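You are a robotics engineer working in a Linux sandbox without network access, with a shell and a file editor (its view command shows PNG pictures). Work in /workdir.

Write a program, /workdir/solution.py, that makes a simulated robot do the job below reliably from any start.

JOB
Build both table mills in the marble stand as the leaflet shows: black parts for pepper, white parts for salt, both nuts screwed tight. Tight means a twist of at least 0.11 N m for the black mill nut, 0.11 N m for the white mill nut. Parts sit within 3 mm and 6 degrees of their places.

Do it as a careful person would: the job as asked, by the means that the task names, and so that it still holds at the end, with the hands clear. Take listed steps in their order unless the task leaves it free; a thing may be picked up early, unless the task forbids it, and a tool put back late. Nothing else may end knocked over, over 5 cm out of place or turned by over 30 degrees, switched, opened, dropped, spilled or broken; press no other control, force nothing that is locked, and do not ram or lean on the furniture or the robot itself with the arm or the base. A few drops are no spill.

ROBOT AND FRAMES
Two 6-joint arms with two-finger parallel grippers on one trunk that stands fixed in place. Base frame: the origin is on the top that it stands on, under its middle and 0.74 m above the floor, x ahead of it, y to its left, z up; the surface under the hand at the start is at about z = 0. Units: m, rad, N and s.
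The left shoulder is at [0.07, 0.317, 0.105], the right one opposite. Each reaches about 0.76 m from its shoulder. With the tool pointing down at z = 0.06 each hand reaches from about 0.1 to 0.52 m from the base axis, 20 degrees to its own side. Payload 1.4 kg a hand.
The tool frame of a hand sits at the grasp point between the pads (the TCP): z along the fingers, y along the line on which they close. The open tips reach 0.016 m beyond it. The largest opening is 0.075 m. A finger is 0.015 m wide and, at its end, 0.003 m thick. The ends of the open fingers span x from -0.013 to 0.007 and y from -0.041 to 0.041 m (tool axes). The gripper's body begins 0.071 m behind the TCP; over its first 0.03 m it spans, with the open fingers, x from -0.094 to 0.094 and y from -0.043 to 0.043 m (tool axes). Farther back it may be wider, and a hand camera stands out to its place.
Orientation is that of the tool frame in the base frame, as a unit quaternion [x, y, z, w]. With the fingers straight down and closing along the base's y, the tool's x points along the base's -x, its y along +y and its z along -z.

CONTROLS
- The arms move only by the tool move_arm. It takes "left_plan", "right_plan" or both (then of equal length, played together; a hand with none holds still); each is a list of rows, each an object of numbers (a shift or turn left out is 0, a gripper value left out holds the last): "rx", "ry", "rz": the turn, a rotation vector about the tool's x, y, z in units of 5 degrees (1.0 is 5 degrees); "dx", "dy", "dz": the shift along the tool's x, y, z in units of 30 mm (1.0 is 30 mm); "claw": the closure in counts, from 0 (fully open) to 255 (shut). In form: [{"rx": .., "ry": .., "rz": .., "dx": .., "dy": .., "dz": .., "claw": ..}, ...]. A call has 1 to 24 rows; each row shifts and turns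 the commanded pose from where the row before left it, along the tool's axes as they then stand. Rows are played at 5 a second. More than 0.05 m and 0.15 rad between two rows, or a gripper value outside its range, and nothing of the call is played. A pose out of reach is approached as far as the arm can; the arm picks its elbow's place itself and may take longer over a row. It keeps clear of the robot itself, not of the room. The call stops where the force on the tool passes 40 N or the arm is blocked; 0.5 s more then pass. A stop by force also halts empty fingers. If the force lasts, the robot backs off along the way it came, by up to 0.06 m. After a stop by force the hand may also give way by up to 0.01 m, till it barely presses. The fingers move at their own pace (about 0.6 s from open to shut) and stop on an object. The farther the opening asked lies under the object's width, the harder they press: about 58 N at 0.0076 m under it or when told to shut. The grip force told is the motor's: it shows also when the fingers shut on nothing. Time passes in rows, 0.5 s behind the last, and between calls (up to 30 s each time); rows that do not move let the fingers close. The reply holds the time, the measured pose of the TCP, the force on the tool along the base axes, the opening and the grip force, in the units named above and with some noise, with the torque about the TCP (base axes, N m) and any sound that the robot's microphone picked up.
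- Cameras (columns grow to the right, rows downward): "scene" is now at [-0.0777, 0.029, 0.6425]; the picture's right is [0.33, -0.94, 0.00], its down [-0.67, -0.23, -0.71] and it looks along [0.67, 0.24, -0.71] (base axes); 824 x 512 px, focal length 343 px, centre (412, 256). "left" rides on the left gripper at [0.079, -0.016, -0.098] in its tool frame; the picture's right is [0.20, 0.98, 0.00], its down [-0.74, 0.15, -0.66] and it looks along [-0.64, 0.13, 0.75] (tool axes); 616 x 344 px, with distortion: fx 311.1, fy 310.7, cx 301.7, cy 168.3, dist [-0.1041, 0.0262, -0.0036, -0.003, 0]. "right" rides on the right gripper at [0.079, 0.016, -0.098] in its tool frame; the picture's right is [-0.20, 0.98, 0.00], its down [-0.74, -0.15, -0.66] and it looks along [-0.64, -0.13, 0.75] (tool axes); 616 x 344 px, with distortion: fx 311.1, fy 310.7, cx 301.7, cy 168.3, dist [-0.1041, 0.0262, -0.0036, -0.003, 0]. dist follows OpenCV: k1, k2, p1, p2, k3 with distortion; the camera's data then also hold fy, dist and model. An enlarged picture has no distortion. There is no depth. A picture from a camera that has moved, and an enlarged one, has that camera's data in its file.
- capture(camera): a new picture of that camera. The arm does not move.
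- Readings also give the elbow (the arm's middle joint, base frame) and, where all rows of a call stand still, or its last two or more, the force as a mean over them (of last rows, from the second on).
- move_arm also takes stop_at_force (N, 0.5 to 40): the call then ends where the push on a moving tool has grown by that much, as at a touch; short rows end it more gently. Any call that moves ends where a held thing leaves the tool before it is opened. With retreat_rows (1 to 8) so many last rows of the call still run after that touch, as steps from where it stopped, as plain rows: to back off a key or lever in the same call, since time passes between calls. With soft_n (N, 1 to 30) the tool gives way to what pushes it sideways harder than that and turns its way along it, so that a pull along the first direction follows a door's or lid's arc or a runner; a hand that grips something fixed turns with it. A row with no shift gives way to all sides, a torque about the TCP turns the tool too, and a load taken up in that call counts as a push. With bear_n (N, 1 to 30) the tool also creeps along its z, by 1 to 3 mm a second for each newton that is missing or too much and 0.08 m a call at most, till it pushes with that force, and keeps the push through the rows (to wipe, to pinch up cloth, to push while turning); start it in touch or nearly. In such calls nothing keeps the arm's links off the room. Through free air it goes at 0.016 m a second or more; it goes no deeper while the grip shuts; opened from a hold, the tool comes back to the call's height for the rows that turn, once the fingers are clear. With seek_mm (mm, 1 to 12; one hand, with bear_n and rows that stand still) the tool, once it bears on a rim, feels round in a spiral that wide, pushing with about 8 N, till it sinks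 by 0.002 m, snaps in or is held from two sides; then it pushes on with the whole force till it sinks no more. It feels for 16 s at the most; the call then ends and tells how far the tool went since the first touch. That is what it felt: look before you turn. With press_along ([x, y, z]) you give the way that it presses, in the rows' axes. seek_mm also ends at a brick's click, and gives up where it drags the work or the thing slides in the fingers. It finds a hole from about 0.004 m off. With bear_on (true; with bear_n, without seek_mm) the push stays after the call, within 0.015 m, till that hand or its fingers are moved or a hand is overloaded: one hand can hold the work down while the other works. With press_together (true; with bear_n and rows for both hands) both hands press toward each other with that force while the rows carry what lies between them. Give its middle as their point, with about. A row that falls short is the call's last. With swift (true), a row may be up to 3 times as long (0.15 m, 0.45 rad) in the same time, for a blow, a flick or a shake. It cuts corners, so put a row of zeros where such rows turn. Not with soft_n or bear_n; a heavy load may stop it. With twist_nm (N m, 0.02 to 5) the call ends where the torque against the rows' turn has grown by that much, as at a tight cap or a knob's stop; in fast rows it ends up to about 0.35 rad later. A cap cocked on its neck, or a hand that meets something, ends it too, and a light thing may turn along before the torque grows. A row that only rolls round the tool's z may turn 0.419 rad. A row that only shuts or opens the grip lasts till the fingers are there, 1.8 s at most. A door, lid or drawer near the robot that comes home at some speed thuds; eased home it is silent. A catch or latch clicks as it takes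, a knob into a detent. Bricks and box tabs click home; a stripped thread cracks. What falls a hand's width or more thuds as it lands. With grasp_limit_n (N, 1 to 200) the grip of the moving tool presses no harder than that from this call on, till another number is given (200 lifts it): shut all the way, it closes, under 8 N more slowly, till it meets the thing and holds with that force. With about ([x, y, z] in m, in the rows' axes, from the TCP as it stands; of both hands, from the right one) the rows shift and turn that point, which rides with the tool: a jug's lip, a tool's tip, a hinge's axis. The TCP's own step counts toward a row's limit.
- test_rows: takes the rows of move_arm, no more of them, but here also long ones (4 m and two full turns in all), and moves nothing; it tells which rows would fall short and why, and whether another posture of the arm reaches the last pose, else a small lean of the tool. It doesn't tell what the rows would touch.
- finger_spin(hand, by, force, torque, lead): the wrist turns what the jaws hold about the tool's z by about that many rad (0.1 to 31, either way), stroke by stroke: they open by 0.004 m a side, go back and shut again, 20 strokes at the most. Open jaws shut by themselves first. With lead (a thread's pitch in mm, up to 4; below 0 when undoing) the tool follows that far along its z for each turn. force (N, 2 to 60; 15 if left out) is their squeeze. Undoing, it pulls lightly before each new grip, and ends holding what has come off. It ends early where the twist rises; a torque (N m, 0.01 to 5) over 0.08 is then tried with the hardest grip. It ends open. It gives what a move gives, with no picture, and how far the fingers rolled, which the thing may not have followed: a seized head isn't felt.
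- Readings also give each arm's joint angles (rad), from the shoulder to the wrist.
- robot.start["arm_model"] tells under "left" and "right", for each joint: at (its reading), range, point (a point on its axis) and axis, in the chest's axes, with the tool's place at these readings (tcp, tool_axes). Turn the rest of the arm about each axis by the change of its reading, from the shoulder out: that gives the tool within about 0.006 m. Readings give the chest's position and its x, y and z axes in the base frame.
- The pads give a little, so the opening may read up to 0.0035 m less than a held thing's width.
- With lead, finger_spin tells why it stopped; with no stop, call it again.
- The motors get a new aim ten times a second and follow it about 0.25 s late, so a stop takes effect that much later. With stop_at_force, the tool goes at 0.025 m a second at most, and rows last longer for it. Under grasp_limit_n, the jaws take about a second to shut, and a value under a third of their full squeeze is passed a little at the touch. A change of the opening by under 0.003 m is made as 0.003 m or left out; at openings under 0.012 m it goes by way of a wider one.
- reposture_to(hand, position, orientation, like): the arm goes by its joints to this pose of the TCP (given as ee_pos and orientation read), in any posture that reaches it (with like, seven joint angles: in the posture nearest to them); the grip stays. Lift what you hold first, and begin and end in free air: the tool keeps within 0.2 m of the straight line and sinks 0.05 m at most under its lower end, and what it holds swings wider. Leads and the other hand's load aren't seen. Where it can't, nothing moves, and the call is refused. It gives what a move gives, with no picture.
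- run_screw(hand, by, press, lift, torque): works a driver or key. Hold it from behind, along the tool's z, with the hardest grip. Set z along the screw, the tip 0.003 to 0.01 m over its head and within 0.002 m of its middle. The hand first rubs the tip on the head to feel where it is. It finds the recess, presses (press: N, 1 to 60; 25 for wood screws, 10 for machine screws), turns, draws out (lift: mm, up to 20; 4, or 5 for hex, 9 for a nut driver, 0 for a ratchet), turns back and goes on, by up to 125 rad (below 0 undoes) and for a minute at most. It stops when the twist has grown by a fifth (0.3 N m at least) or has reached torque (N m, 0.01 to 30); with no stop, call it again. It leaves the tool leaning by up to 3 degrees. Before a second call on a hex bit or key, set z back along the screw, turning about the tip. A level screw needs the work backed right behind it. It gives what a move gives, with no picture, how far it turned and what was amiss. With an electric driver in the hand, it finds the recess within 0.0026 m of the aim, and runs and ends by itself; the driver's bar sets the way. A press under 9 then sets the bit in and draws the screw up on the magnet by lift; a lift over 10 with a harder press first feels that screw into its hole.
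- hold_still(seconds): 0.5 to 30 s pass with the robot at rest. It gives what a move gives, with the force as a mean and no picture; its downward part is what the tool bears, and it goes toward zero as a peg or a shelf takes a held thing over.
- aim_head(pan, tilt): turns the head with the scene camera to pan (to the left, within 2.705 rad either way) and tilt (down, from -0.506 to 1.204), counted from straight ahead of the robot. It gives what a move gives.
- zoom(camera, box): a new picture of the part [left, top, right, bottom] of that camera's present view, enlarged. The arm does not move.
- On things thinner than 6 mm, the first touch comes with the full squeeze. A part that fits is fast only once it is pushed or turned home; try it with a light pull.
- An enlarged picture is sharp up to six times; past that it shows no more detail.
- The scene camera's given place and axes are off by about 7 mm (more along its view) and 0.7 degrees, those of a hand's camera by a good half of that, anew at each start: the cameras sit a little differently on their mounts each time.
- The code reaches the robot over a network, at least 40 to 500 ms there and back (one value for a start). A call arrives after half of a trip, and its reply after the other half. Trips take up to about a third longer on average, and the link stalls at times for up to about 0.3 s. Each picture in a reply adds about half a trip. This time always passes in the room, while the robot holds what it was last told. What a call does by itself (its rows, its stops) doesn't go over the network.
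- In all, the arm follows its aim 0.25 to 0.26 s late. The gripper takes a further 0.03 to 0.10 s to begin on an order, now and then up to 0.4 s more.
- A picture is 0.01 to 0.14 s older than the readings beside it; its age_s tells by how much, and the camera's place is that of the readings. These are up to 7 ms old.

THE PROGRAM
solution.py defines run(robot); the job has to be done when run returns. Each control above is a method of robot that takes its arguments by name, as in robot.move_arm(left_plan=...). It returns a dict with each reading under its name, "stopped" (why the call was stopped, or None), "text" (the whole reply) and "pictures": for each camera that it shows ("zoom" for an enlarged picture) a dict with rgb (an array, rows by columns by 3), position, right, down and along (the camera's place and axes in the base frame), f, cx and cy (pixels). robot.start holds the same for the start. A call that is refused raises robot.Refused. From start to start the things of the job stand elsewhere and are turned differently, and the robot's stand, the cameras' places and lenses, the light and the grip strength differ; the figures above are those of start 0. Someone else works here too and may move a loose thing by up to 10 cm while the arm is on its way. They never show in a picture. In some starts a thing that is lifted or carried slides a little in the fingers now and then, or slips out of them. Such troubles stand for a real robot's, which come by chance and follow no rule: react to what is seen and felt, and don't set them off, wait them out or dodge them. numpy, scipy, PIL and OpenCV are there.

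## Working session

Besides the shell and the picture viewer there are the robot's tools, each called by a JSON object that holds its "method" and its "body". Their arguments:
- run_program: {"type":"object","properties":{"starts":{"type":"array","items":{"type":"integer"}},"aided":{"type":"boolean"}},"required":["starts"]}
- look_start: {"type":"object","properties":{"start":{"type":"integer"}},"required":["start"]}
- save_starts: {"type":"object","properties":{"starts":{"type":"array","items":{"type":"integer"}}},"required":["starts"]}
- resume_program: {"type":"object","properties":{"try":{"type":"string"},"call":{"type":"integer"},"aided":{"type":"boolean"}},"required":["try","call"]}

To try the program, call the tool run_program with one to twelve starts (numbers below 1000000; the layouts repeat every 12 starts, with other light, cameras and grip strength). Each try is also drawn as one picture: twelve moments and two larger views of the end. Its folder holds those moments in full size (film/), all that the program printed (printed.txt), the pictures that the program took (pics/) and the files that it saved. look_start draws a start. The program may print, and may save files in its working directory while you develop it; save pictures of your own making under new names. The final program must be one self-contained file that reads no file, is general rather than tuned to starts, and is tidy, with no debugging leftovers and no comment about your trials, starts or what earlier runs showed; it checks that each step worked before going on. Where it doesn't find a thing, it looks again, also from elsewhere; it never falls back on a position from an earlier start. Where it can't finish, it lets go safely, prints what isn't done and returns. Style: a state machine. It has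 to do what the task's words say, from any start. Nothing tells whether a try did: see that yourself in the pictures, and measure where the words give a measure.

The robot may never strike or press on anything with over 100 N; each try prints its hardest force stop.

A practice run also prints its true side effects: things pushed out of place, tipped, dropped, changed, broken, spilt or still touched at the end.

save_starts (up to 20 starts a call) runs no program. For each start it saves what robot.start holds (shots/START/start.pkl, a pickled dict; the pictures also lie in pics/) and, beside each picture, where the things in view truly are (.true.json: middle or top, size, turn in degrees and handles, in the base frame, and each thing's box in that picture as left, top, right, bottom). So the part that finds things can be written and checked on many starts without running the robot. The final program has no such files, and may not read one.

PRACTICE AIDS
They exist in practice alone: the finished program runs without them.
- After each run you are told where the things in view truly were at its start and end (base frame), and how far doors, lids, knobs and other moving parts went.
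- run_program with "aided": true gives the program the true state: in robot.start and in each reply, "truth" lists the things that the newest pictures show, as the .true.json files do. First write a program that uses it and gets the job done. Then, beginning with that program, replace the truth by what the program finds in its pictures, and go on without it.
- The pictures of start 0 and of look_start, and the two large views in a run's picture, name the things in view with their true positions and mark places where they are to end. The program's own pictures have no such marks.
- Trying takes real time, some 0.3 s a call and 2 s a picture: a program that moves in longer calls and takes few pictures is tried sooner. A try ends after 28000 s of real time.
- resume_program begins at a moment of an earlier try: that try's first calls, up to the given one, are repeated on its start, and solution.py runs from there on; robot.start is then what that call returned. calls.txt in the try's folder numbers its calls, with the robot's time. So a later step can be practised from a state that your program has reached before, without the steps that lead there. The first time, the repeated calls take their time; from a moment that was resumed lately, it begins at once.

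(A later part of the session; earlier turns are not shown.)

```bash
cd /workdir/dev; sed -n 1640,2090p final.py
```

```text
        needed = np.min([gap - 0.002 + 0.25 * norm(p - place) for place, gap in ends], axis=0)
        steady = out.min() > min(0.04, self.chain.outreach(self.arm.posture) - 0.002)
        return steady and np.all(np.minimum(*self.room(q)) > np.minimum(needed, margin))

    def route(self, goal):
        """The shortest free way from the arm's posture to this one, over a growing set of stops."""
        stops = [self.arm.posture, goal]
        ends = [(self.chain.links(q)[0], min(gaps[0] for gaps in self.room(q[None]))) for q in stops]
        stops += [np.clip(q, Chain.LOW + 0.05, Chain.HIGH - 0.05) for end in stops for q in self.near(end)]
        for margin in self.MARGIN * vec(1.5, 1.0, 0.7, 0.4):
            q = np.array(stops)
            q = q[(np.minimum(*self.room(q)) > margin / 2) | (np.arange(len(q)) < 2)]
            p = self.chain.links(q)[0]
            lengths, free = cdist(p, p) + 0.1 * cdist(q, q) + 0.03, set()
            while (before := shortest_path(lengths, indices=1, return_predecessors=True)[1])[0] >= 0:
                way = [0]
                while way[-1] != 1:
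                    way.append(before[way[-1]])
                for i, j in zip(way, way[1:]):
                    if (i, j) not in free and not self.passable(q[i], q[j], ends, margin):
                        lengths[i, j] = lengths[j, i] = 0.0
                        break
                    free.add((i, j))
                else:
                    return q[way]
            more = q[self.chance.integers(len(q), size=16)] + self.chance.normal(0, 0.25, (16, 6))
            stops += list(np.clip(more, Chain.LOW + 0.05, Chain.HIGH - 0.05))
        raise Trouble(f"there is no free way for the {self.arm.name} arm")

    def vantage(self, points, screens, leans, partner, shunned):
        """A posture from which the hand's camera sees these points well, or None.

        It looks across, and keeps clear of, the sight of an eye at `partner`, and stays away from the `shunned` places.
        """
        camera = self.arm.camera
        yaw, lean, distance = grid(TURNS + self.chance.uniform(0, 0.17), leans, (0.21, 0.25, 0.3, 0.36, 0.44))
        R = pointing(yaw, lean)
        sight = R @ camera.sight
        eyes = points.mean(axis=0) - distance[:, None] * sight
        q, slack, room = self.judge((eyes - R @ camera.place)[:, None], R[:, None], floor=0.03)
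        good = (room > 0.02) & (slack > 0.1)
        if not good.any():
            return None
        q, across = q[good, 0], unit((points.mean(axis=0) - partner) * vec(1, 1, 0))
        hidden = [any_hides(screens, eyes[good], point) for point in points]
        cost = 4 * np.mean(hidden, axis=0) + 3 * self.hiding(q, points, partner) + 2 * (sight[good] @ across) ** 2
        cost += 2.5 * distance[good] + 10 * (0.04 - room[good]) + np.maximum(0.3 - slack[good], 0)
        cost += sum(2 * np.exp(-(norm(eyes[good] - eye) / 0.08) ** 2) for eye in shunned)
        return q[np.argmin(cost)]


class Crew:
    """The arms and the head camera, with what they know of the table."""

    def __init__(self, robot):
        self.link = Link(robot)
        self.left, self.right = self.arms = Arm(self.link, "left", 1), Arm(self.link, "right", -1)
        self.world, self.head, self.chance = World(), None, np.random.default_rng(0)

    def planner(self, arm, opening=None, without=()):
        other = self.right if arm is self.left else self.left
        solids = self.world.solids(without) + [other.body()]
        return Planner(arm, solids, arm.opening if opening is None else opening, self.chance)

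    def travel(self, arm, posture):
        arm.sweep(self.planner(arm).route(posture))
        goal = Pose(*arm.chain.links(posture)[:2])
        if norm(arm.pose.p - goal.p) > 0.03:
            raise Trouble(f"the {arm.name} arm did not get to where it was sent")
        arm.check_load()

    def park(self, arm):
        if np.abs(arm.posture - PARK).max() > 0.15:
            self.travel(arm, PARK)

    def wake(self):
        """Parks both arms, by a way that only draws them up and in, and trues all cameras."""
        for arm in self.arms:
            start = arm.posture
            raised = start - vec(0, 0.5, 0, 0, 0, 0)
            arm.sweep([start, raised, np.r_[PARK[0], raised[1:]]])
            arm.camera.true_up()
            arm.sweep([arm.posture, PARK])
            arm.camera.true_up()
        self.head = HeadCamera(self.link)

# ---------------------------------------------------------------------------------- looking about

def steep(points, eye):
    return unit(eye - points)[..., 2] > 0.67


class Scout:
    """Keeps the world up to date."""

    def __init__(self, crew):
        self.crew, self.world = crew, crew.world
        self.first_tones = self.last_glance = self.blind = self.lost_at = None
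        self.mistaken = []      # Things that a close look did not bear out

    def credible(self, thing):
        """Whether a sighting deserves a close look: a clear one gets two, a faint one none near a mistaken one."""
        offs = [norm(thing.middle - other.middle) for other in self.mistaken if other.kind == thing.kind]
        if thing.score > 0.62:
            return sum(off < 0.015 for off in offs) < 2
        return all(off > 0.005 + 2 * thing.shape.radius for off in offs)

    def survey(self):
        """Looks over the whole table with the head camera."""
        world, head = self.world, self.crew.head
        top = TopView(head, 3)
        arms = [arm.body(0.85) for arm in self.crew.arms]
        world.room = world.room or find_room(top)
        find_stand(top, world, arms)
        survey = Survey(head, top, world, arms, 0.01, self.credible)
        world.board = find_board(top, head, survey.hidden) or world.board
        screens = survey.screens + [(thing.shape, thing.pose) for thing in world.loose if thing.kind == "jar"]
        wanted = less(world.wanted(), [arm.load for arm in self.crew.arms if arm.load])
        kept = [thing for thing in world.loose if thing.label in wanted and thing.hidden(screens, top.eye)]
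        found = survey.run(less(wanted, kept))
        for thing in world.loose:
            if thing not in kept and thing.label in less(wanted, found + kept) and survey.shows(thing):
                kept.append(thing)
        survey.known = kept
        if self.first_tones is None:
            self.first_tones = top.tones()
        elif less(wanted, found + kept):
            survey.run_on_changes(less(wanted, kept), self.first_tones)
        same = {new: old for new in found for old in world.loose if old.tries and norm(new.middle - old.middle) < 0.012}
        world.loose = [same.get(thing, thing) for thing in found] + [thing for thing in kept if not thing.among(found)]
        world.clutter = survey.clutter(kept)
        cells = np.stack(grid(np.arange(0, 0.7, 0.015), np.arange(-0.5, 0.8, 0.015), [0.008]), axis=1)
        bare = clearance(world.furniture() + [world.MAST], cells[:, None], 0.0) > 0.004
        cells = cells[bare & world.within_reach(cells)]
        odd = clearance(world.clutter, cells[:, None], 0.0) < 0
        odd &= top.sample(np.float32(survey.other_job), top.project(cells)) < 0.5
        self.blind = cells[odd | ~survey.covers(cells)]
        self.last_glance = self.glance()

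    def glance(self):
        arms = [arm.body(1.2) for arm in self.crew.arms]
        return TopView(self.crew.head, 1), arms, list(self.world.loose)

    def unchanged(self):
        """Whether a glance shows the table as it was, but for what the arms did since."""
        (before, arms_before, things), (now, arms, _) = self.last_glance, self.glance()
        taken = [(thing.shape, thing.pose) for thing in things if thing not in self.world.loose]
        mills = [(drum(36, 165), Pose(mill.well)) for mill in self.world.mills]
        expected = now.shadow(arms_before + arms + taken + mills + self.world.room, 14)
        changed = opened(np.abs(now.foreign - before.foreign) > 0.5, disc(3)) & ~expected
        self.last_glance = now, arms, list(self.world.loose)
        return not changed.any()

    def outlook(self, arm, worth):
        """The posture from which a hand's camera looks steeply down on the most of the blind cells, and their worth."""
        planner = self.crew.planner(arm, WIDEST)
        q = self.crew.chance.uniform((-1.9, -0.8, 0.7, 0.5, -1.1, -1.95), (1.9, 1.1, 2.2, 1.45, 1.1, 1.95), (6000, 6))
        p, R = arm.chain.links(q)[:2]
        eyes = p + R @ arm.camera.place
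        fit = ((R @ arm.camera.sight)[:, 2] < -0.7) & (eyes[:, 2] > 0.2) & (eyes[:, 2] < 0.45)
        fit[fit] = (np.minimum(*planner.room(q[fit])) > 0.03) & (arm.chain.outreach(q[fit]) > 0.065)
        q, p, R, eyes = q[fit], p[fit], R[fit], eyes[fit]
        framed = arm.camera.frames((self.blind - p[:, None]) @ R) & steep(self.blind, eyes[:, None])
        views = []
        for i in np.argsort(-(framed @ worth))[:30]:
            hidden = any_hides(self.world.furniture(), self.blind[framed[i]], eyes[i])
            views.append((worth[framed[i]] @ ~hidden, q[i], arm))
        return max(views, key=lambda view: view[0])

    def search(self):
        """Looks with a hand's camera at what is unseen so far, first where a part was lost; tells whether it did."""
        crew, world = self.crew, self.world
        if not len(self.blind):
            return False
        worth = np.exp(-(norm(self.blind - world.stand.p) / 0.45) ** 2)
        worth += 10 * np.exp(-(norm((self.blind - self.lost_at)[:, :2]) / 0.12) ** 2) if self.lost_at is not None else 0
        gain, posture, arm = max((self.outlook(arm, worth) for arm in crew.arms), key=lambda view: view[0])
        if gain < 0.8:
            return False
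        arm.open(WIDEST)
        crew.travel(arm, posture)
        screens = crew.left.screens(arm.camera) + crew.right.screens(arm.camera)
        camera = arm.camera.with_bearings(world.landmarks(), screens)
        top, rough = TopView(camera, 2), camera.error is ORIGIN
        screens = [(shape, camera.error.inverse() * pose) for shape, pose in screens]
        survey = Survey(camera, top, world, screens, 0.06 if rough else 0.025, self.credible)
        survey.known = world.loose
        for thing in survey.run(less(world.wanted(), world.loose)):
            thing.rough = rough
            world.loose.append(thing)
            world.clutter = [(shape, pose) for shape, pose in world.clutter if shape.gap(pose, thing.middle) > 0.005]
        looked_at = arm.camera.frames(arm.pose.local(self.blind)) & (crew.chance.random(len(self.blind)) < 0.5)
        self.blind = self.blind[~(steep(self.blind, top.eye) & (survey.covers(self.blind) | looked_at))]
        return True

# ---------------------------------------------------------------------------------- picking and putting down

# How high over a part's underside the fingertips take it.
HOLDS = {"jar": 0.076, "spring": 0.011, "ring": 0.012, "cone": 0.009, "crown": 0.025, "nut": 0.005}
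# The tilts from which a part rights itself.
TOPPLES = {"jar": 0.25, "spring": 0.55, "ring": 0.8, "cone": 0.5, "crown": 0.65, "nut": 0.8}
GRIP_FORCE = 30
# Heights of a part's underside over the well's floor: where it may catch on its way in, each with the
# play that it has there; and where it is let go.
GATES = {"jar": [(0.014, 1.2 * MM)], "spring": [(0.148, 1.5 * MM), (0.140, 0.7 * MM)],
         "ring": [(0.148, 4 * MM), (0.102, 0.95 * MM)], "cone": [(0.148, 1.5 * MM), (0.140, 0.6 * MM)],
         "crown": [(0.148, 4 * MM), (0.103, 1.2 * MM), (0.096, 0.7 * MM)], "nut": [(0.149, 1.2 * MM)]}
HOVERS = {kind: gates[0][0] + 0.025 for kind, gates in GATES.items()}
RELEASES = {"jar": 0.0, "spring": 0.112, "ring": 0.096, "cone": 0.120, "crown": 0.090, "nut": 0.146}


class Gone(Trouble):
    """A part is not where it was thought to be."""


def table_leans(kind, hold):
    """The leans at which the hand can stand a part on the table that it holds at this height of it."""
    return np.arange(-0.5, 0.62 + 7.5 * (hold if kind == "jar" else SHAPES[kind].height / 2), 0.05)


def holds_on(thing):
    """The stretches of a part's height where the fingertips may take it; None for taking it by its ends."""
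    height = thing.shape.height
    if thing.lying and thing.kind == "jar":
        return [(0.03, 0.078), (0.122, 0.138)]      # its body and its shaft
    if thing.lying:
        return [(height / 2,) * 2] + [None] * (thing.kind != "spring")
    return [(HOLDS[thing.kind] if thing.upright else height - HOLDS["nut" if height < 0.03 else thing.kind],) * 2]


def borne_out(fit, least):
    """Whether a close look shows the part. A spring's outline is faint, but its coils are full of detail."""
    if fit.shape is SHAPES["spring"]:
        return fit.score > least - 0.1 and fit.detail().mean() > (0.4 if fit.score > least + 0.1 else 0.8)
    return fit.score > least


class Grasp:
    """How an arm is to get at a part: with the tool at `pose` to grip it, or to push it from there by `stroke`.

    The hand takes its first look from `back` behind that pose.
    """

    def __init__(self, arm, thing, pose, opening, back, stroke=None):
        self.arm, self.thing, self.pose, self.opening, self.back, self.stroke = arm, thing, pose, opening, back, stroke

    def goal(self):
        """The tool's pose in the arm's readings, going by where this arm last saw the part."""
        return self.thing.sightings.get(self.arm, self.thing.pose) * self.thing.pose.inverse() * self.pose

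    def allowed(self, margin=0.0):
        """Whether the robot would make this grasp's moves, even if the part lay off by the margin."""
        self.arm.open(self.opening)
        goal = self.goal()
        shifts = [-goal.axis * self.back * t for t in (1, 0.5, 0)] + [level(angle) * margin for angle in TURNS[::6]]
        shifts += [UP * 0.03] if self.stroke is None else [self.stroke / 2, self.stroke]
        return self.arm.reaches([goal.shifted(shift) for shift in shifts])


class Picker:
    """Takes parts off the table and puts them down again."""

    STROKES = (0.055, 0.085, 0.12)      # of a push

    def __init__(self, crew):
        self.crew, self.world = crew, crew.world
        self.whim = 0.0     # how much chance has a say in its choices, so that a failure does not repeat itself

    def explore(self, rate, low, high, count):
        """Rates random points of a box, then more around the cheapest; gives the best free ones of unlike tool axes.

        `rate` takes an array for each of the box's sides; it gives arrays: cost, whether free, tool axes, and more.
        """
        points = self.crew.chance.uniform(low, high, (count, len(low)))
        ratings = rate(*points.T)
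        for spread in (0.05, 0.02):
            seeds = points[np.argsort(ratings[0])[:25]].repeat(12, axis=0)
            more = np.clip(self.crew.chance.normal(seeds, spread * np.subtract(high, low)), low, high)
            points, ratings = np.vstack([points, more]), [np.concatenate(pair) for pair in zip(ratings, rate(*more.T))]
        cost, free, R, *rest = ratings
        free, chosen = np.nonzero(free)[0], []
        while len(free) and len(chosen) < 30:
            best = free[np.argmin(cost[free])]
            chosen.append([values[best] for values in (cost, R, *rest)])
            free = free[norm((R[free] - R[best]).reshape(-1, 9)) > 0.2]
        return chosen

    def leans_over(self, mill, kind, leans):
        """Which of these leans leave the left hand enough ways to bring a part over its mill."""
        steps = np.arange(0.1, 0.71, 0.05)
        R = pointing(*grid(TURNS, steps))
        tips = mill.well + UP * (HOLDS[kind] + HOVERS[kind])
        slack = self.crew.left.chain.solve(tips - R @ TIPS, R)[1].reshape(len(TURNS), -1)
        return np.interp(leans, steps, (slack > 0.15).sum(axis=0), left=0, right=0) >= (7 if kind == "nut" else 3)

    def planner_for(self, arm, thing, opening):
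        """A planner for work at this part, and the height of what the part rests on.

        The robot's own limits go by the arm's readings, so they are shifted by as much as these are off there.
        """
        floor = max(thing.pose.point(thing.shape.corners)[:, 2].min(), 0.0)
        under = [slab for slab, least in ((BOARD, 0.005), (STAND, 0.02)) if floor > least]
        planner = self.crew.planner(arm, opening, without=[thing] + under)
        off = thing.middle - thing.middle_for(arm)
        planner.chain = Chain(arm.chain.side, off)
        planner.solids += [(shape, pose.shifted(off)) for shape, pose in World.KEEP_OUT if arm in thing.sightings]
        return planner, floor

    @staticmethod
    def unseen(arm, thing, p, R, solids):
        """For each pose of the tool, the share of the part that is hidden from the hand's camera."""
        eyes = p + R @ arm.camera.place
        solids = [(shape, pose) for shape, pose in solids if shape.gap(pose, thing.middle[None])[0] < 0.2]
        points = thing.middle + circle(0, 0, 0.003, thing.shape.radius + 0.003)[:40:10]
        return np.mean([any_hides(solids, eyes, point) for point in points], axis=0)

    def grasps(self, arm, thing, mill, holds, cramped):
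        """This arm's best free grasps, as (cost, Grasp); each fits the part in or serves toward that.

        For a `cramped` place, the fingers open less, the hand may lean any way and it comes nearer for its first look.
        """
        shape, kind, axis = thing.shape, thing.kind, thing.pose.axis
        endwise, holds = holds is None, holds or (shape.height / 2,) * 2
        width, tall = shape.height if endwise else shape.width_at(holds[0]), kind == "jar" and thing.upright
        opening, back = min(width + (0.012 if cramped else 0.02), WIDEST), 0.055 if cramped and not tall else 0.08
        planner, floor = self.planner_for(arm, thing, opening)
        by_shaft, screens = bool(width < shape.radius), planner.solids
        planner.solids = screens + [(JAR_BODY, thing.pose)] * by_shaft

        def rate(yaw, lean, side, hold):
            R = pointing(bearing(axis) + np.pi * ((yaw > 0) + endwise / 2) if thing.lying else yaw, lean, side)
            depth = (shape.radius - 0.001 - 0.008 * np.abs(np.sin(lean))) / np.cos(lean)
            depth = np.clip(depth, 0, 0.012) * thing.lying
            tips = thing.pose.p + axis * hold[:, None] + R[..., 2] * depth[:, None]
            if thing.upright:
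                cost = np.abs(lean - 0.35) + 1.5 * ~(self.leans_over(mill, kind, lean) & (arm is self.crew.left))
            elif endwise:
                cost = 4 + np.abs(lean - 0.3)
            else:
                up = -np.einsum("nij,i->nj", R, axis)
                wanted = np.arctan2(up[:, 0], up[:, 2])[:, None] + np.pi * np.arange(1 + shape.reversible)
                tilt = vec(*(np.abs(wrap(row[:, None] - table_leans(kind, height))).min()
                             for row, height in zip(wanted, hold)))
                cost = 3 * tilt + 1.5 * (tilt > TOPPLES[kind]) + by_shaft
                cost += 0.6 * (thing.lying & shape.reversible & (lean < 0))
            lower_tip = tips[:, 2] - floor - opening / 2 * np.abs(np.sin(side))
            p = tips + UP * np.maximum(0.003 * cramped - lower_tip, 0)[:, None] - R @ TIPS
            ways = [p - R[..., 2] * back * t for t in np.linspace(0, 1, 5)] + [p + UP * 0.03]
            q, slack, room = planner.judge(np.stack(ways, axis=1), R[:, None], floor)
            cost += planner.discomfort(slack, room) + 0.25 * np.abs(q[:, 0, 5]) + 3 * np.abs(side) + 0.5 * cramped
            cost += sum(1.5 * np.exp(-norm((R - other).reshape(-1, 9)) ** 2) for other in thing.shunned)
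            free = room > -0.003
            cost[free] += 2 * sum(self.unseen(arm, thing, ways[k][free], R[free], screens) for k in (0, 4))
            return cost, free, R, p

        least = 0.5 if tall else -0.8 if cramped else 0.1 if thing.upright else -0.5
        most, sway = (0.8, 0.5 * (not tall)) if cramped else (0.65, 0.0)
        low, high = (-np.pi, least, -sway, holds[0]), (np.pi, most, sway, holds[1])
        found = self.explore(rate, low, high, 2400 if cramped else 400)
        return [(cost, Grasp(arm, thing, Pose(p, R), opening, back)) for cost, R, p in found]

    def awkwardness(self, points):
        """How far these points lie from where a hand works best."""
        return np.min([np.abs(norm(points - arm.chain.base) - 0.33) for arm in self.crew.arms], axis=0)

    def push_offs(self, arm, thing):
        """This arm's best pushes with shut fingers that get a part more into the open, as (cost, Grasp)."""
        planner, floor = self.planner_for(arm, thing, 0.0)
        strokes = np.array([level(angle) * length for angle in TURNS for length in self.STROKES])
        body = thing.pose.point(filling(thing.shape)[:, :3])
        centre = thing.pose.on_axis(min(thing.shape.height / 2, 0.045))
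        paths = body + (strokes[:, None] * np.linspace(0, 1, 10)[:, None])[:, :, None]
        space = clearance(planner.solids, paths, 0.003, most=0.06)
        useful = (space.min(axis=1) > min(space[0, 0], 0.002) - 0.002) & (space[:, -1] > min(space[0, 0] + 0.008, 0.05))
        useful &= self.awkwardness(centre + strokes) < max(self.awkwardness(centre) - 0.01, 0.17)
        strokes, space = strokes[useful], space[useful, -1]
        if not len(strokes):
            return []

        def rate(number, yaw, lean, side, gap, aside):
            number = np.minimum(number.astype(int), len(strokes) - 1)
            stroke, way, R = strokes[number], unit(strokes[number]), pointing(yaw, lean, side)
            gap = gap + ((centre - body) @ way.T).max(axis=0)
            behind = np.cross(UP, way) * aside[:, None] * thing.shape.radius - way * gap[:, None]
            p = at_height(centre, floor + 0.006) + behind - R @ TIPS
            stations = [p - R[..., 2] * back for back in (0.06, 0.04, 0.02)]
            stations += [p + stroke * t for t in np.linspace(0, 1, 6)]
            q, slack, room = planner.judge(np.stack(stations, axis=1), R[:, None], floor)
            on_part = clearance([(thing.shape, thing.pose)], *planner.chain.balls(q[:, :4], planner.carried))
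            free = (room > -0.003) & (on_part.min(axis=1) > 0)
            cost = planner.discomfort(slack, room) + 10 * ~free + 2 * np.abs(aside) + np.abs(side)
            cost += 10 * self.awkwardness(centre + stroke) - 40 * space[number] + 15 * norm(stroke)
            cost[free] += 4 * self.unseen(arm, thing, stations[0][free], R[free], planner.solids)
            return cost, free, R, p, stroke

        low, high = (0, -np.pi, -0.65, -0.95, 0.011, -0.4), (len(strokes), np.pi, 0.65, 0.95, 0.023, 0.4)
        found = self.explore(rate, low, high, 4000)
        return [(cost, Grasp(arm, thing, Pose(p, R), 0.03, 0.06, stroke)) for cost, R, p, stroke in found]

    def choose(self, things, mill):
        """The most promising grasp of one of these parts; a push if none is free or many failed; else None."""
        def rank(offer):
            cost, grasp = offer
            return cost + grasp.thing.tries - grasp.thing.score + self.whim * self.crew.chance.random()

        pairs = list(itertools.product(self.crew.arms, things))
        grasps = (self.grasps(arm, thing, mill, holds, cramped)
                  for arm, thing in pairs for holds in holds_on(thing) for cramped in (False, True))
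        pushes = (self.push_offs(arm, thing) for arm, thing in pairs)
        for offers in (pushes, grasps) if min(len(thing.shunned) for thing in things) % 4 == 3 else (grasps, pushes):
            offers = sorted(itertools.chain(*offers), key=rank)
            for margin, (_, grasp) in itertools.product((0.007, 0.002), offers[:50]):
                if grasp.allowed(margin):
                    return grasp
        return None

    def shove(self, grasp):
        """Pushes a part out of a place where no grasp gets at it."""
        arm, thing = grasp.arm, grasp.thing
        if not self.find(grasp):
            return
        start = grasp.goal()
        arm.open(0.0)
        arm.settle(start.shifted(-start.axis * 0.03), 0.002)
        if not arm.slide(start, step=0.005, stop_at_force=12):
            arm.slide(start.shifted(grasp.stroke), step=0.004, stop_at_force=12)
        arm.slide(arm.pose.shifted(-arm.pose.axis * 0.06), step=0.01)
        self.world.replace(thing, Thing(thing.kind, thing.colour, thing.pose.shifted(0.7 * grasp.stroke)))

    def look(self, arm, shape, guess, spread, tilt, others=()):
        view = arm.camera.look(guess.point(shape.corners), 1.5 * spread + 0.003)
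        return Fit(view, shape, guess, spread, tilt, screens=arm.fingers() + list(others)).run()

    def furniture_by(self, thing, pose):
        """The furniture as placed for an arm that sees this part at this pose."""
        shift = pose.on_axis(thing.shape.height / 2) - thing.middle
        return [(shape, place.shifted(shift)) for shape, place in self.world.furniture()]

    def recognise(self, arm, thing):
        """Finds the part from where the hand waits; it may be of a like kind, or lie otherwise than was thought."""
        doubt, wire = 0.024 if thing.rough else 0.013, thing.kind == "spring"
        guess = thing.sightings.get(arm, thing.pose)
        view = arm.camera.look(guess.point(thing.shape.corners), 3 * doubt)
        spread = lopsided(thing.middle - view.eye, doubt / 2, doubt)
        first = Fit(view, thing.shape, guess, spread, 0.07, arm.fingers()).run(4)
        view = arm.camera.look(first.pose.point(thing.shape.corners), 0.012 + thing.shape.radius / 2)
        middle = first.pose.on_axis(thing.shape.height / 2)
        screens = arm.fingers() + self.furniture_by(thing, first.pose)
        alike = next(kinds for kinds in Spot.KINDS.values() if thing.kind in kinds)
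        kinds = {kind for kind, _ in self.world.wanted() if kind in alike}
        fits = [(thing.kind, Fit(view, thing.shape, first.pose, 0.003, 0.04, screens).run())]
```

```bash
cd /workdir/dev; sed -n 2090,2500p final.py
```

```text
        fits = [(thing.kind, Fit(view, thing.shape, first.pose, 0.003, 0.04, screens).run())]
        large, spread = thing.shape.radius > 0.02, lopsided(middle - view.eye, 0.005, 0.004)
        for lying in (False, True):
            if fits[0][1].score > (0.65 if large else 0.8) and lying and not thing.lying and not wire:
                break
            for kind in [thing.kind] if lying or large else sorted(kinds):
                for axis, height in stances(kind, lying):
                    point = view.on_plane(view.project(middle), middle[2] - thing.rest_height + height)
                    guess = Pose.along(point - axis * SHAPES[kind].height / 2, axis)
                    fit = Fit(view, SHAPES[kind], guess, spread, vec(0.07, 0.07, 0.2), screens)
                    fits.append((kind, fit.run(3 if wire else 1)))
        merits = np.array([fit.evidence + 0.04 * (abs(fit.pose.axis @ thing.pose.axis) > 0.9) for _, fit in fits])
        if wire:    # the right pose of a spring is the one that takes in all its coils
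            covered = np.array([fit.detail().sum() for _, fit in fits])
            merits += covered / (covered.max() + 1)
        kind, fit = fits[np.argmax(merits)]
        if fit.share < (0.45 if kind != "jar" else 0.3 if fit.score < 0.68 else 0.2) or not borne_out(fit, 0.55):
            raise Gone(f"the {thing} is not where it was seen")
        return Thing(kind, colour_of(fit, [thing.colour]), fit.pose, fit.score)

    def find(self, grasp):
        """Looks at the part from just behind the grasp, notes what it sees and tells whether the grasp still serves."""
        arm, thing = grasp.arm, grasp.thing
        thing.tries += 0.3
        thing.shunned.append(grasp.pose.R)
        arm.open(grasp.opening)
        goal = grasp.goal()
        self.crew.travel(arm, arm.chain.solve(goal.p - goal.axis * grasp.back, goal.R)[0])
        seen = self.recognise(arm, thing)
        axis = seen.pose.axis * (-1 if seen.shape.reversible and seen.pose.axis @ thing.pose.axis < 0 else 1)
        off, surprise = seen.middle - thing.middle, norm(seen.middle - thing.middle_for(arm))
        same = seen.label == thing.label and angle_between(axis, thing.pose.axis) < 0.4
        if same and norm(off) < (0.015 if thing.rough else 0.06):
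            thing.sightings[arm] = thing.pose.turned(turn_onto(thing.pose.axis, axis), thing.middle).shifted(off)
            return surprise < 0.028 and grasp.allowed()
        if seen.among(other for other in self.world.loose if other is not thing and other.colour == seen.colour):
            raise Gone(f"the {thing} was mistaken for the {seen}")
        self.world.replace(thing, seen)
        return False

    def pick(self, grasp):
        """Goes to the part and takes it; tells whether it did."""
        arm, thing = grasp.arm, grasp.thing
        if not self.find(grasp):
            return False
        thing.opening = grasp.opening
        pose = thing.sightings.pop(arm)
        self.close_in(arm, thing, pose, grasp.pose.inverse() * thing.pose, self.furniture_by(thing, pose))
        self.world.loose.remove(thing)
        arm.slide(arm.pose.shifted(UP * 0.03), step=0.008)
        arm.check_load()
        arm.review_grip()
        return True

    def close_in(self, arm, thing, pose, grip, screens):
        """Steers the open hand, by its camera, until the part lies in it as `grip` says, and shuts it."""
        for back in (0.035, 0.012, 0.0, 0.0, 0.0):
            goal, far = pose * grip.inverse(), back > 0.02
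            station = goal.shifted(-goal.axis * back)
            touched = arm.slide(station, step=0.008 if back else 0.004, stop_at_force=None if far else 12)
            fit = self.look(arm, thing.shape, pose, 0.005 if far else 0.003, 0.02, screens)
            if borne_out(fit, 0.45):
                pose = fit.pose
            elif far or touched or not borne_out(fit, 0.3):
                raise Trouble(f"the {thing} was lost from sight")
            miss = norm(arm.pose.local(pose.on_axis(thing.shape.height / 2)) - grip.on_axis(thing.shape.height / 2))
            if not back and miss < (0.003 if touched or thing.shape.radius > 0.02 else 0.0013):
                break
        if miss > 0.005:
            raise Trouble(f"the fingers did not get round the {thing}")
        arm.take(thing, pose, GRIP_FORCE)

    def resting_place(self, arm):
        """The tool's pose that stands the held part, as upright as it can, on a free spot that suits the left hand.

        A part that is going to topple is turned so that the next grasp can stand it up.
        """
        thing, world = arm.load, self.world
        shape, grip = thing.shape, arm.grip
        spots = np.stack(grid(np.arange(0.16, 0.5, 0.02), np.arange(-0.16, 0.6, 0.02), [0.012]), axis=1)
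        reach = norm((spots - self.crew.left.chain.base)[:, :2])
        space = clearance(world.solids(), spots[:, None], shape.radius, most=0.07)
        merit = space - 0.2 * np.abs(reach - 0.33) - 0.05 * norm(spots - arm.pose.p)
        merit[(space < 0.02) | (reach < 0.2) | (reach > 0.5) | (norm(spots - arm.chain.base) > 0.58)] = -1
        order = np.argsort(-merit)[:60:3]
        leans = table_leans(thing.kind, grip.local(TIPS)[2])
        heights = pointing(0.0, leans)[:, 2] @ grip.axis
        leans = np.r_[leans[np.argsort(-(np.abs(heights) if shape.reversible else heights))[:4]], 0.3]
        number, yaw, lean = grid(order, TURNS[::2], leans)
        R = pointing(yaw, lean)
        axis = R @ grip.axis
        tilt = np.arccos(np.abs(axis[:, 2]) if shape.reversible else axis[:, 2])
        cost = 4 * tilt - 20 * merit[number] + self.whim * self.crew.chance.random(len(R))
        planner, topples = self.crew.planner(arm, thing.opening), tilt > TOPPLES[thing.kind]
        if topples.any():
            tips, worries = spots[number[topples], None] + UP * np.c_[[0.02, 0.05]], []
            for turn, next_lean in ((0.0, -0.5), (np.pi, 0.65)):
                axes = pointing(bearing(axis[topples]) + turn, next_lean)[:, None]
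                worries.append(planner.discomfort(*planner.judge(tips - axes @ TIPS, axes)[1:]))
            cost[topples] += 2 + 2 * np.minimum(np.minimum(*worries), 2)
        p = spots[number] - R @ grip.on_axis(shape.height / 2)
        p[:, 2] = -(grip.point(shape.corners) @ R[:, 2].T).min(axis=0)
        ways = np.stack([p, p + UP * 0.025, p - R[..., 2] * 0.06], axis=1)
        q, slack, room = planner.judge(ways, R[:, None])
        best = np.argmin(cost + planner.discomfort(slack, room) + 0.25 * np.abs(q[:, 0, 5]))
        if room[best] < 0:
            raise Trouble(f"there is no free spot for the {thing}")
        return Pose(p[best], R[best])

    def put_down(self, arm):
        """Stands the held part on the table; if it has turned in the fingers on the way, chooses its place anew."""
        thing = arm.load
        for _ in range(2):
            goal, grip = self.resting_place(arm), arm.grip
            self.crew.travel(arm, arm.chain.solve(goal.p + UP * 0.025, goal.R)[0])
            arm.review_grip()
            if angle_between(grip.axis, arm.grip.axis) < 0.1:
                break
        arm.settle(goal.shifted(UP * 0.014), 0.002)
        arm.slide(goal.shifted(-UP * 0.016), step=0.002, stop_at_force=6)
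        thing.pose = arm.pose * arm.grip
        arm.let_go()
        arm.slide(arm.pose.shifted(-arm.pose.axis * 0.06), step=0.01)
        self.world.replace(None, thing)

# ---------------------------------------------------------------------------------- fitting parts in

class Gauge:
    """Tells where a part is in its mill's frame. Each camera measures well across its line of sight."""

    def __init__(self, crew, mill, kind):
        self.crew, self.arm, self.mill, self.kind, self.part = crew, crew.left, mill, kind, SHAPES[kind]
        self.key = 0.044 if kind == "crown" else 0.0        # the height on the part that has to meet its mate
        self.cameras, self.vantages = [self.arm.camera], []
        self.seen, self.bias = {}, {}       # by camera: where it sees the mill, and how it misplaces the held part
        self.place, self.scores = None, []  # of the last reading
        self.frame = Pose(mill.well)        # the mill, in the left arm's readings
        self.neighbours = [(other.shape, Pose(other.well - mill.well))
                           for other in crew.world.mills if other.parts and other is not mill]
        place = crew.world.stand.shifted(-mill.well)
        stand = Block(place.point(STAND.corners) / MM,
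                      [(place.point(line) / MM, weight) for line, weight in STAND.lines])
        if kind == "jar":
            self.base, self.span, self.marks = stand, (-0.02, 0.02), np.array(circle(0, 0, 0.01, 0.05))
        else:
            self.base = mill.shapes[STEPS.index(kind) - 1]
            self.span, self.marks = (0.02, 0.16), np.array(circle(0, 0, 0.07, 0.028) + circle(0, 0, 0.15, 0.02))
        self.scene = Group([(self.base, ORIGIN)] + self.neighbours + [(stand, ORIGIN)] * (kind != "jar"))

    def expected(self):
        return self.frame.inverse() * self.arm.pose * self.arm.grip

    def fingers(self, place):
        """The left fingers for a camera that sees the mill at `place`."""
        return [(shape, place * self.frame.inverse() * pose) for shape, pose in self.arm.fingers()]

    def screens(self, camera, place):
        """What may hide mill or part from this camera, which sees the mill at `place`."""
        neighbours = [(shape, place * pose) for shape, pose in self.neighbours]
        return neighbours + [self.arm.body(0.7)] * (camera is self.crew.head)

    def fit_mill(self, camera, part, close, guesses):
        """Fits the mill, in a picture that also holds the part, by guesses (pose, spread, tilt) till one does well."""
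        place, spread, _ = guesses[0]
        part = place * part
        marks = place.point(self.marks)
        if close:
            marks = [part.on_axis(-0.025), part.on_axis(0.028), place.on_axis(GATES[self.kind][0][0] - 0.02)]
        view = camera.look(np.vstack([marks, part.point(self.part.corners)]), 2 * np.max(spread))
        screens = self.screens(camera, place) + self.fingers(place) + [(self.part, part)]
        best = None
        for guess in guesses:
            if best is None or best.score < 0.75:
                fit = Fit(view, self.base, *guess, screens, self.span).run()
                best = fit if best is None or fit.score > best.score + 0.06 else best
        return best

    def first_sight(self, camera, part):
        """Guesses for the mill, from a picture of the whole stand. A camera errs most in where it points."""
        own = camera is self.arm.camera
        well = self.frame if own else Pose(self.mill.well)
        view = camera.look(well.point(self.scene.corners), 0.02)
        screens = self.fingers(well) + [(self.part, well * part)] + [self.arm.body(0.7)] * (not own)
        pose = rough_fit(view, self.scene, well, screens, np.mean(self.span)).pose
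        thought, seen = (place.on_axis(np.mean(self.span)) - view.eye for place in (well, pose))
        aimed = well.turned(turn_onto(thought, seen), view.eye)
        sight = aimed.p - view.eye
        guesses = [(aimed, lopsided(sight, 0.008, 0.003), lopsided(sight, 0.05, 0.03)), (pose, 0.003, 0.02)]
        return guesses[::-1] if own else guesses

    def find_mill(self, camera, part):
        """The fit of the mill for this camera; the part should be at this pose on it."""
        own = camera is self.arm.camera
        if camera not in self.seen:
            fit = self.fit_mill(camera, part, False, self.first_sight(camera, part))
            self.seen[camera] = fit.pose
        elif own:
            fit = self.fit_mill(camera, part, False, [(self.frame, 0.003, 0.015)])
        if not own:
            guesses = [(self.seen[camera], vec(0.002, 0.002, rise), 0.004) for rise in (0.0004, 0.003)]
            fit = self.fit_mill(camera, part, self.kind != "jar", guesses)
        if fit.score < 0.45:
            del self.seen[camera]
            return None
        self.seen[camera] = fit.pose
        self.frame = fit.pose if own else self.frame
        return fit

    def find_hand(self, camera, base, spread):
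        """Where the mill would be, going by the left fingers in another camera's picture; None if they don't show."""
        tool = base.pose * self.frame.inverse() * self.arm.pose
        shape = finger_pair(1 if tool.local(base.view.eye)[1] > 0 else -1, self.arm.opening)
        screens = self.screens(camera, base.pose) + [(self.base, base.pose), (self.part, base.pose * self.expected())]
        fit = Fit(base.view, shape, tool, spread, 0.015, screens).run()
        return fit.pose * tool.inverse() * base.pose if fit.score > 0.5 else None

    def find_part(self, camera, base, guess, sights, held):
        """Fits the part in the mill's picture; near the line on which another camera saw it, if one did."""
        shape, jar = self.part, self.kind == "jar"
        narrow, wide, tilt = (0.008, 0.014, 0.1) if jar else (0.003, 0.012, 0.04)
        for guess, eye, _ in list(sights.values())[:1]:
            line = base.pose.R @ (guess.p - eye)
            narrow, wide, tilt = lopsided(line, 0.003, 0.001), lopsided(line, 0.012, 0.002), 0.03
            if self.kind == "spring" and held:
                shape, narrow = SPRING_END, narrow + lopsided(base.pose.axis, 0.0015, 0.0)
        hand = held and not jar and self.find_hand(camera, base, wide)
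        place = hand or base.pose
        screens = self.screens(camera, base.pose) + self.fingers(place) + [(self.base, base.pose)]
        searches = [(wide, 0.52)] if held else []
        if hand or jar or not held or len(self.scores) > 1:
            searches.insert(0, (narrow, 0.36 if held and (jar or shape is SPRING_END) else 0.42))
        for spread, least in searches:
            fit = Fit(base.view, shape, place * guess, spread, tilt, screens).run()
            if fit.score > least:
                return fit
        return None

    def read(self, resting=None):
        """The part's pose: of the held part, or of one that should be `resting` at this height."""
        arm, sights, held = self.arm, {}, resting is None
        expected = self.expected if held else lambda: Pose(UP * resting)
        for camera in self.cameras:
            own = camera is arm.camera
            if own and self.kind == "jar":
                if held:
                    arm.review_grip()
                continue
            base = self.find_mill(camera, expected())
            if own and held:
                part = arm.review_grip([(self.base, self.frame)])
            else:
                part = base and self.find_part(camera, base, expected(), sights, held)
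            if base and part:
                eye = base.pose.local(base.view.eye)
                sights[camera] = base.pose.inverse() * part.pose, eye, min(base.score, part.score)
        self.scores = [score for *_, score in sights.values()]
        if not sights:
            raise Gone(f"the {self.kind} is not seen at the {self.mill}")
        if held and len(sights) == 1:
            sights = {camera: (pose.shifted(-self.bias.get(camera, np.zeros(3))), *rest)
                      for camera, (pose, *rest) in sights.items()}
        play = 0.004 if held else 0.0005 if self.kind == "nut" else 0.0015
        pose = self.place = self.fuse(sights.values(), expected(), play)
        if held:
            if len(sights) > 1:
                self.bias = {camera: seen.on_axis(self.key) - pose.on_axis(self.key)
                             for camera, (seen, *_) in sights.items()}
            part = arm.pose * arm.grip
            self.frame = Pose.along(part.p, self.frame.R @ (expected().axis + UP - pose.axis))
            self.frame = self.frame.shifted(part.on_axis(self.key) - self.frame.point(pose.on_axis(self.key)))
        return pose

    def fuse(self, sights, prior, play):
        """Joins the cameras' poses, each weighed by what it can tell, with a prior that has `play` sideways."""
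        weights = [np.diag(1 / vec(play, play, 0.006) ** 2)], [np.eye(3) / 0.06 ** 2]
        values = [prior.on_axis(self.key)], [prior.axis]
        for pose, eye, score in sights:
            distance, way = norm(pose.p - eye), unit(pose.on_axis(self.key) - eye)
            along, sideways = np.outer(way, way), np.outer(*[unit(np.cross(way, UP))] * 2)
            blur, depth_blur = 0.00015 + 0.0005 * distance, 0.015 * distance
            weights[0].append(score ** 2 * ((np.eye(3) - along) / blur ** 2 + along / depth_blur ** 2))
            weights[1].append(score ** 2 * (sideways / 0.01 ** 2 + (np.eye(3) - sideways) / 0.04 ** 2))
            values[0].append(pose.on_axis(self.key))
            values[1].append(pose.axis)
        point, axis = (np.linalg.solve(sum(W), sum(w @ v for w, v in zip(W, V))) for W, V in zip(weights, values))
        return Pose.along(point - unit(axis) * self.key, unit(axis))

    @property
    def spot(self):
        """How far off the mill's axis the part was last seen."""
        return at_height(self.place.on_axis(self.key), 0)

    def tool_for(self, height, spot):
        """The tool's pose that brings the held part squarely to this height."""
        held = self.arm.pose * self.arm.grip
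        turn, key = turn_onto(held.axis, self.frame.axis), held.on_axis(self.key)
        turn *= np.clip(1 - 0.012 / (norm(turn) + 1e-9), 0, 1)
        return self.arm.pose.turned(turn, key).shifted(spot + UP * (height + self.key) - self.frame.local(key))


class Aim:
    """Where a mill's axis lies in a gauge's readings, which are a little off; each try at a gate tells more."""

    SPOTS = np.stack(grid(*[np.linspace(-4, 4, 33) * MM] * 2, [0.0]), axis=1)

    def __init__(self):
        self.belief = (1 + (norm(self.SPOTS) / (1.6 * MM)) ** 2) ** -2.5

    def chances(self, spots, play):
        """Of getting through from each of these spots, for each place that the axis may have."""
        return 0.5 + 0.5 * np.tanh((play - cdist(spots, self.SPOTS)) / (0.5 * MM))

    def best(self, play):
        return self.SPOTS[np.argmax(self.chances(self.SPOTS, play) @ self.belief)]

    def note(self, spot, play, passed):
        chance = self.chances(spot[None], play)[0]
        self.belief *= 0.15 + (chance if passed else 1 - chance)


class Fitter:
    """Fits the part in the left hand into its mill, and screws nuts down."""

    PUSH = 0.0055       # how far past a gate a part is told to go
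    SAFE = 20           # N; the force that stops a part's moves over a mill
    SWING = 1.6         # of one stroke at a nut
    NUT_HOLD, NUT_OPENING = 0.007, 0.04

    def __init__(self, crew):
        self.crew, self.world, self.arm = crew, crew.world, crew.left

    def berth(self, mill, kind, grip):
        """A posture that holds a part, gripped like this, over its mill; None if there is none."""
        if grip.axis[2] > -0.7 or grip.axis[0] > 0.05 or abs(grip.local(TIPS)[2] - HOLDS[kind]) > 0.015:
            return None
        spins = TURNS + self.crew.chance.uniform(0, 0.17)
        stations = [(HOVERS[kind], 0.0), (GATES[kind][0][0], 0.0), (RELEASES[kind] + 0.003, 0.0)]
        stations += [(SEATS[kind], -self.SWING * share) for share in (0.33, 0.67, 1.0)] * (kind == "nut")
        upright = Pose.along(np.zeros(3), grip.axis).R.T
        R = np.array([[rot(UP * (spin + swing)) @ upright for _, swing in stations] for spin in spins])
        p = mill.well + np.array([UP * height for height, _ in stations]) - R @ grip.p
        planner = self.crew.planner(self.arm, 2 * SHAPES[kind].radius + 0.02, without=(mill, STAND))
        q, slack, room = planner.judge(p, R)
        cost = planner.discomfort(slack, room) + 0.5 * np.abs(q[:, 0, 5] + q[:, -1, 5])
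        if kind == "jar":
            cost += 1.5 * planner.hiding(q[:, 1], mill.well + circle(0, 0, 0.014, 0.04)[::4], self.crew.head.whole.eye)
        else:       # the left camera should look across the right one, which looks along y
            cost += 0.8 * unit(R[:, 0] @ self.arm.camera.sight * vec(1, 1, 0))[:, 1] ** 2
        order = [i for i in np.argsort(cost)[:8] if room[i] > 0]
        allowed = (i for i in order if self.arm.reaches(list(map(Pose, p[i], R[i]))))
        return q[next(allowed, order[0]), 0] if order else None

    def approach(self, mill, kind, posture):
        """Brings the left hand over a mill and has that watched."""
        self.crew.travel(self.arm, posture)
        gauge = Gauge(self.crew, mill, kind)
        self.watch(gauge)
        return gauge

    def watch(self, gauge):
        """Brings the right camera to a new place that shows the mill from the side; if need be, the head helps."""
        crew, mill, jar = self.crew, gauge.mill, gauge.kind == "jar"
        heights = (0.1, 0.125, 0.148, 0.155 + gauge.part.height / 2)
        shaft = [(0.02 * (-1) ** i, 0, z) for i, z in enumerate(heights)]
        points = mill.well + (circle(0, 0, 0.014, 0.03)[:40:5] if jar else shaft)
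        screens = self.world.solids(without=(mill, STAND)) + [self.arm.body(0.5)]
        screens += [(drum(18, 160), Pose(other.well))
                    for other in self.world.mills if other.parts and other is not mill]
        partner = crew.head.whole.eye if jar else self.arm.pose.point(self.arm.camera.place)
        for leans in ((0.25, 0.4, 0.55), (0.6, 0.75, 0.9))[not jar:]:
            posture = crew.planner(crew.right, WIDEST).vantage(points, screens, leans, partner, gauge.vantages)
            if posture is not None:
                break
        gauge.cameras, gauge.seen = [self.arm.camera], {}
        if jar or posture is None or gauge.vantages:
            gauge.cameras.append(crew.head)
        if posture is not None:
            gauge.cameras.insert(1, crew.right.camera)
            crew.right.open(WIDEST)
            crew.travel(crew.right, posture)
            gauge.vantages.append(crew.right.pose.point(crew.right.camera.place))

    def hover(self, mill, kind, height):
        """Opens the left hand; gives a posture over the mill from which it could grip the part at this height."""
        self.arm.open(2 * SHAPES[kind].radius + 0.02)
        for lean in (0.35, 0.45, 0.55, 0.65)[kind == "jar":]:
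            posture = self.berth(mill, kind, tips_at(UP * height, pointing(0.0, lean)).inverse())
            if posture is not None:
                return posture
        raise Trouble(f"the left hand cannot get at the {kind} of the {mill}")

    def move_part(self, gauge, height, aim):
        """Moves the part to this height and toward the aim; a small miss only in part, as the joints stick and slip."""
        miss = gauge.spot - aim
        goal = gauge.tool_for(height, aim + 0.3 * miss * (norm(miss) < 0.0025))
        self.arm.slide(goal, step=0.006, stop_at_force=self.SAFE)
        self.arm.check_load()
        gauge.read()

    def align(self, gauge, gate, aim, play):
        """Brings the part in line just over a gate, sinking a little with each correction."""
        tolerance = max(0.8 * play, 0.9 * MM)
        for clear in (0.011, 0.008, 0.006, 0.005, 0.004, 0.004, 0.004, None):
            miss, tilt, over = norm(gauge.spot - aim), angle_between(gauge.place.axis, UP), gauge.place.p[2] - gate
            if max(miss / tolerance, tilt / 0.035) < (1 if clear else 2.5) and 0.001 < over < 0.009:
                return
            if clear:
                self.move_part(gauge, gate + np.clip(over, 0.004, clear), aim)
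        raise Trouble(f"the {gauge.kind} does not come in line with the {gauge.mill}")

    def peck(self, gauge, rise, shift, sink):
```

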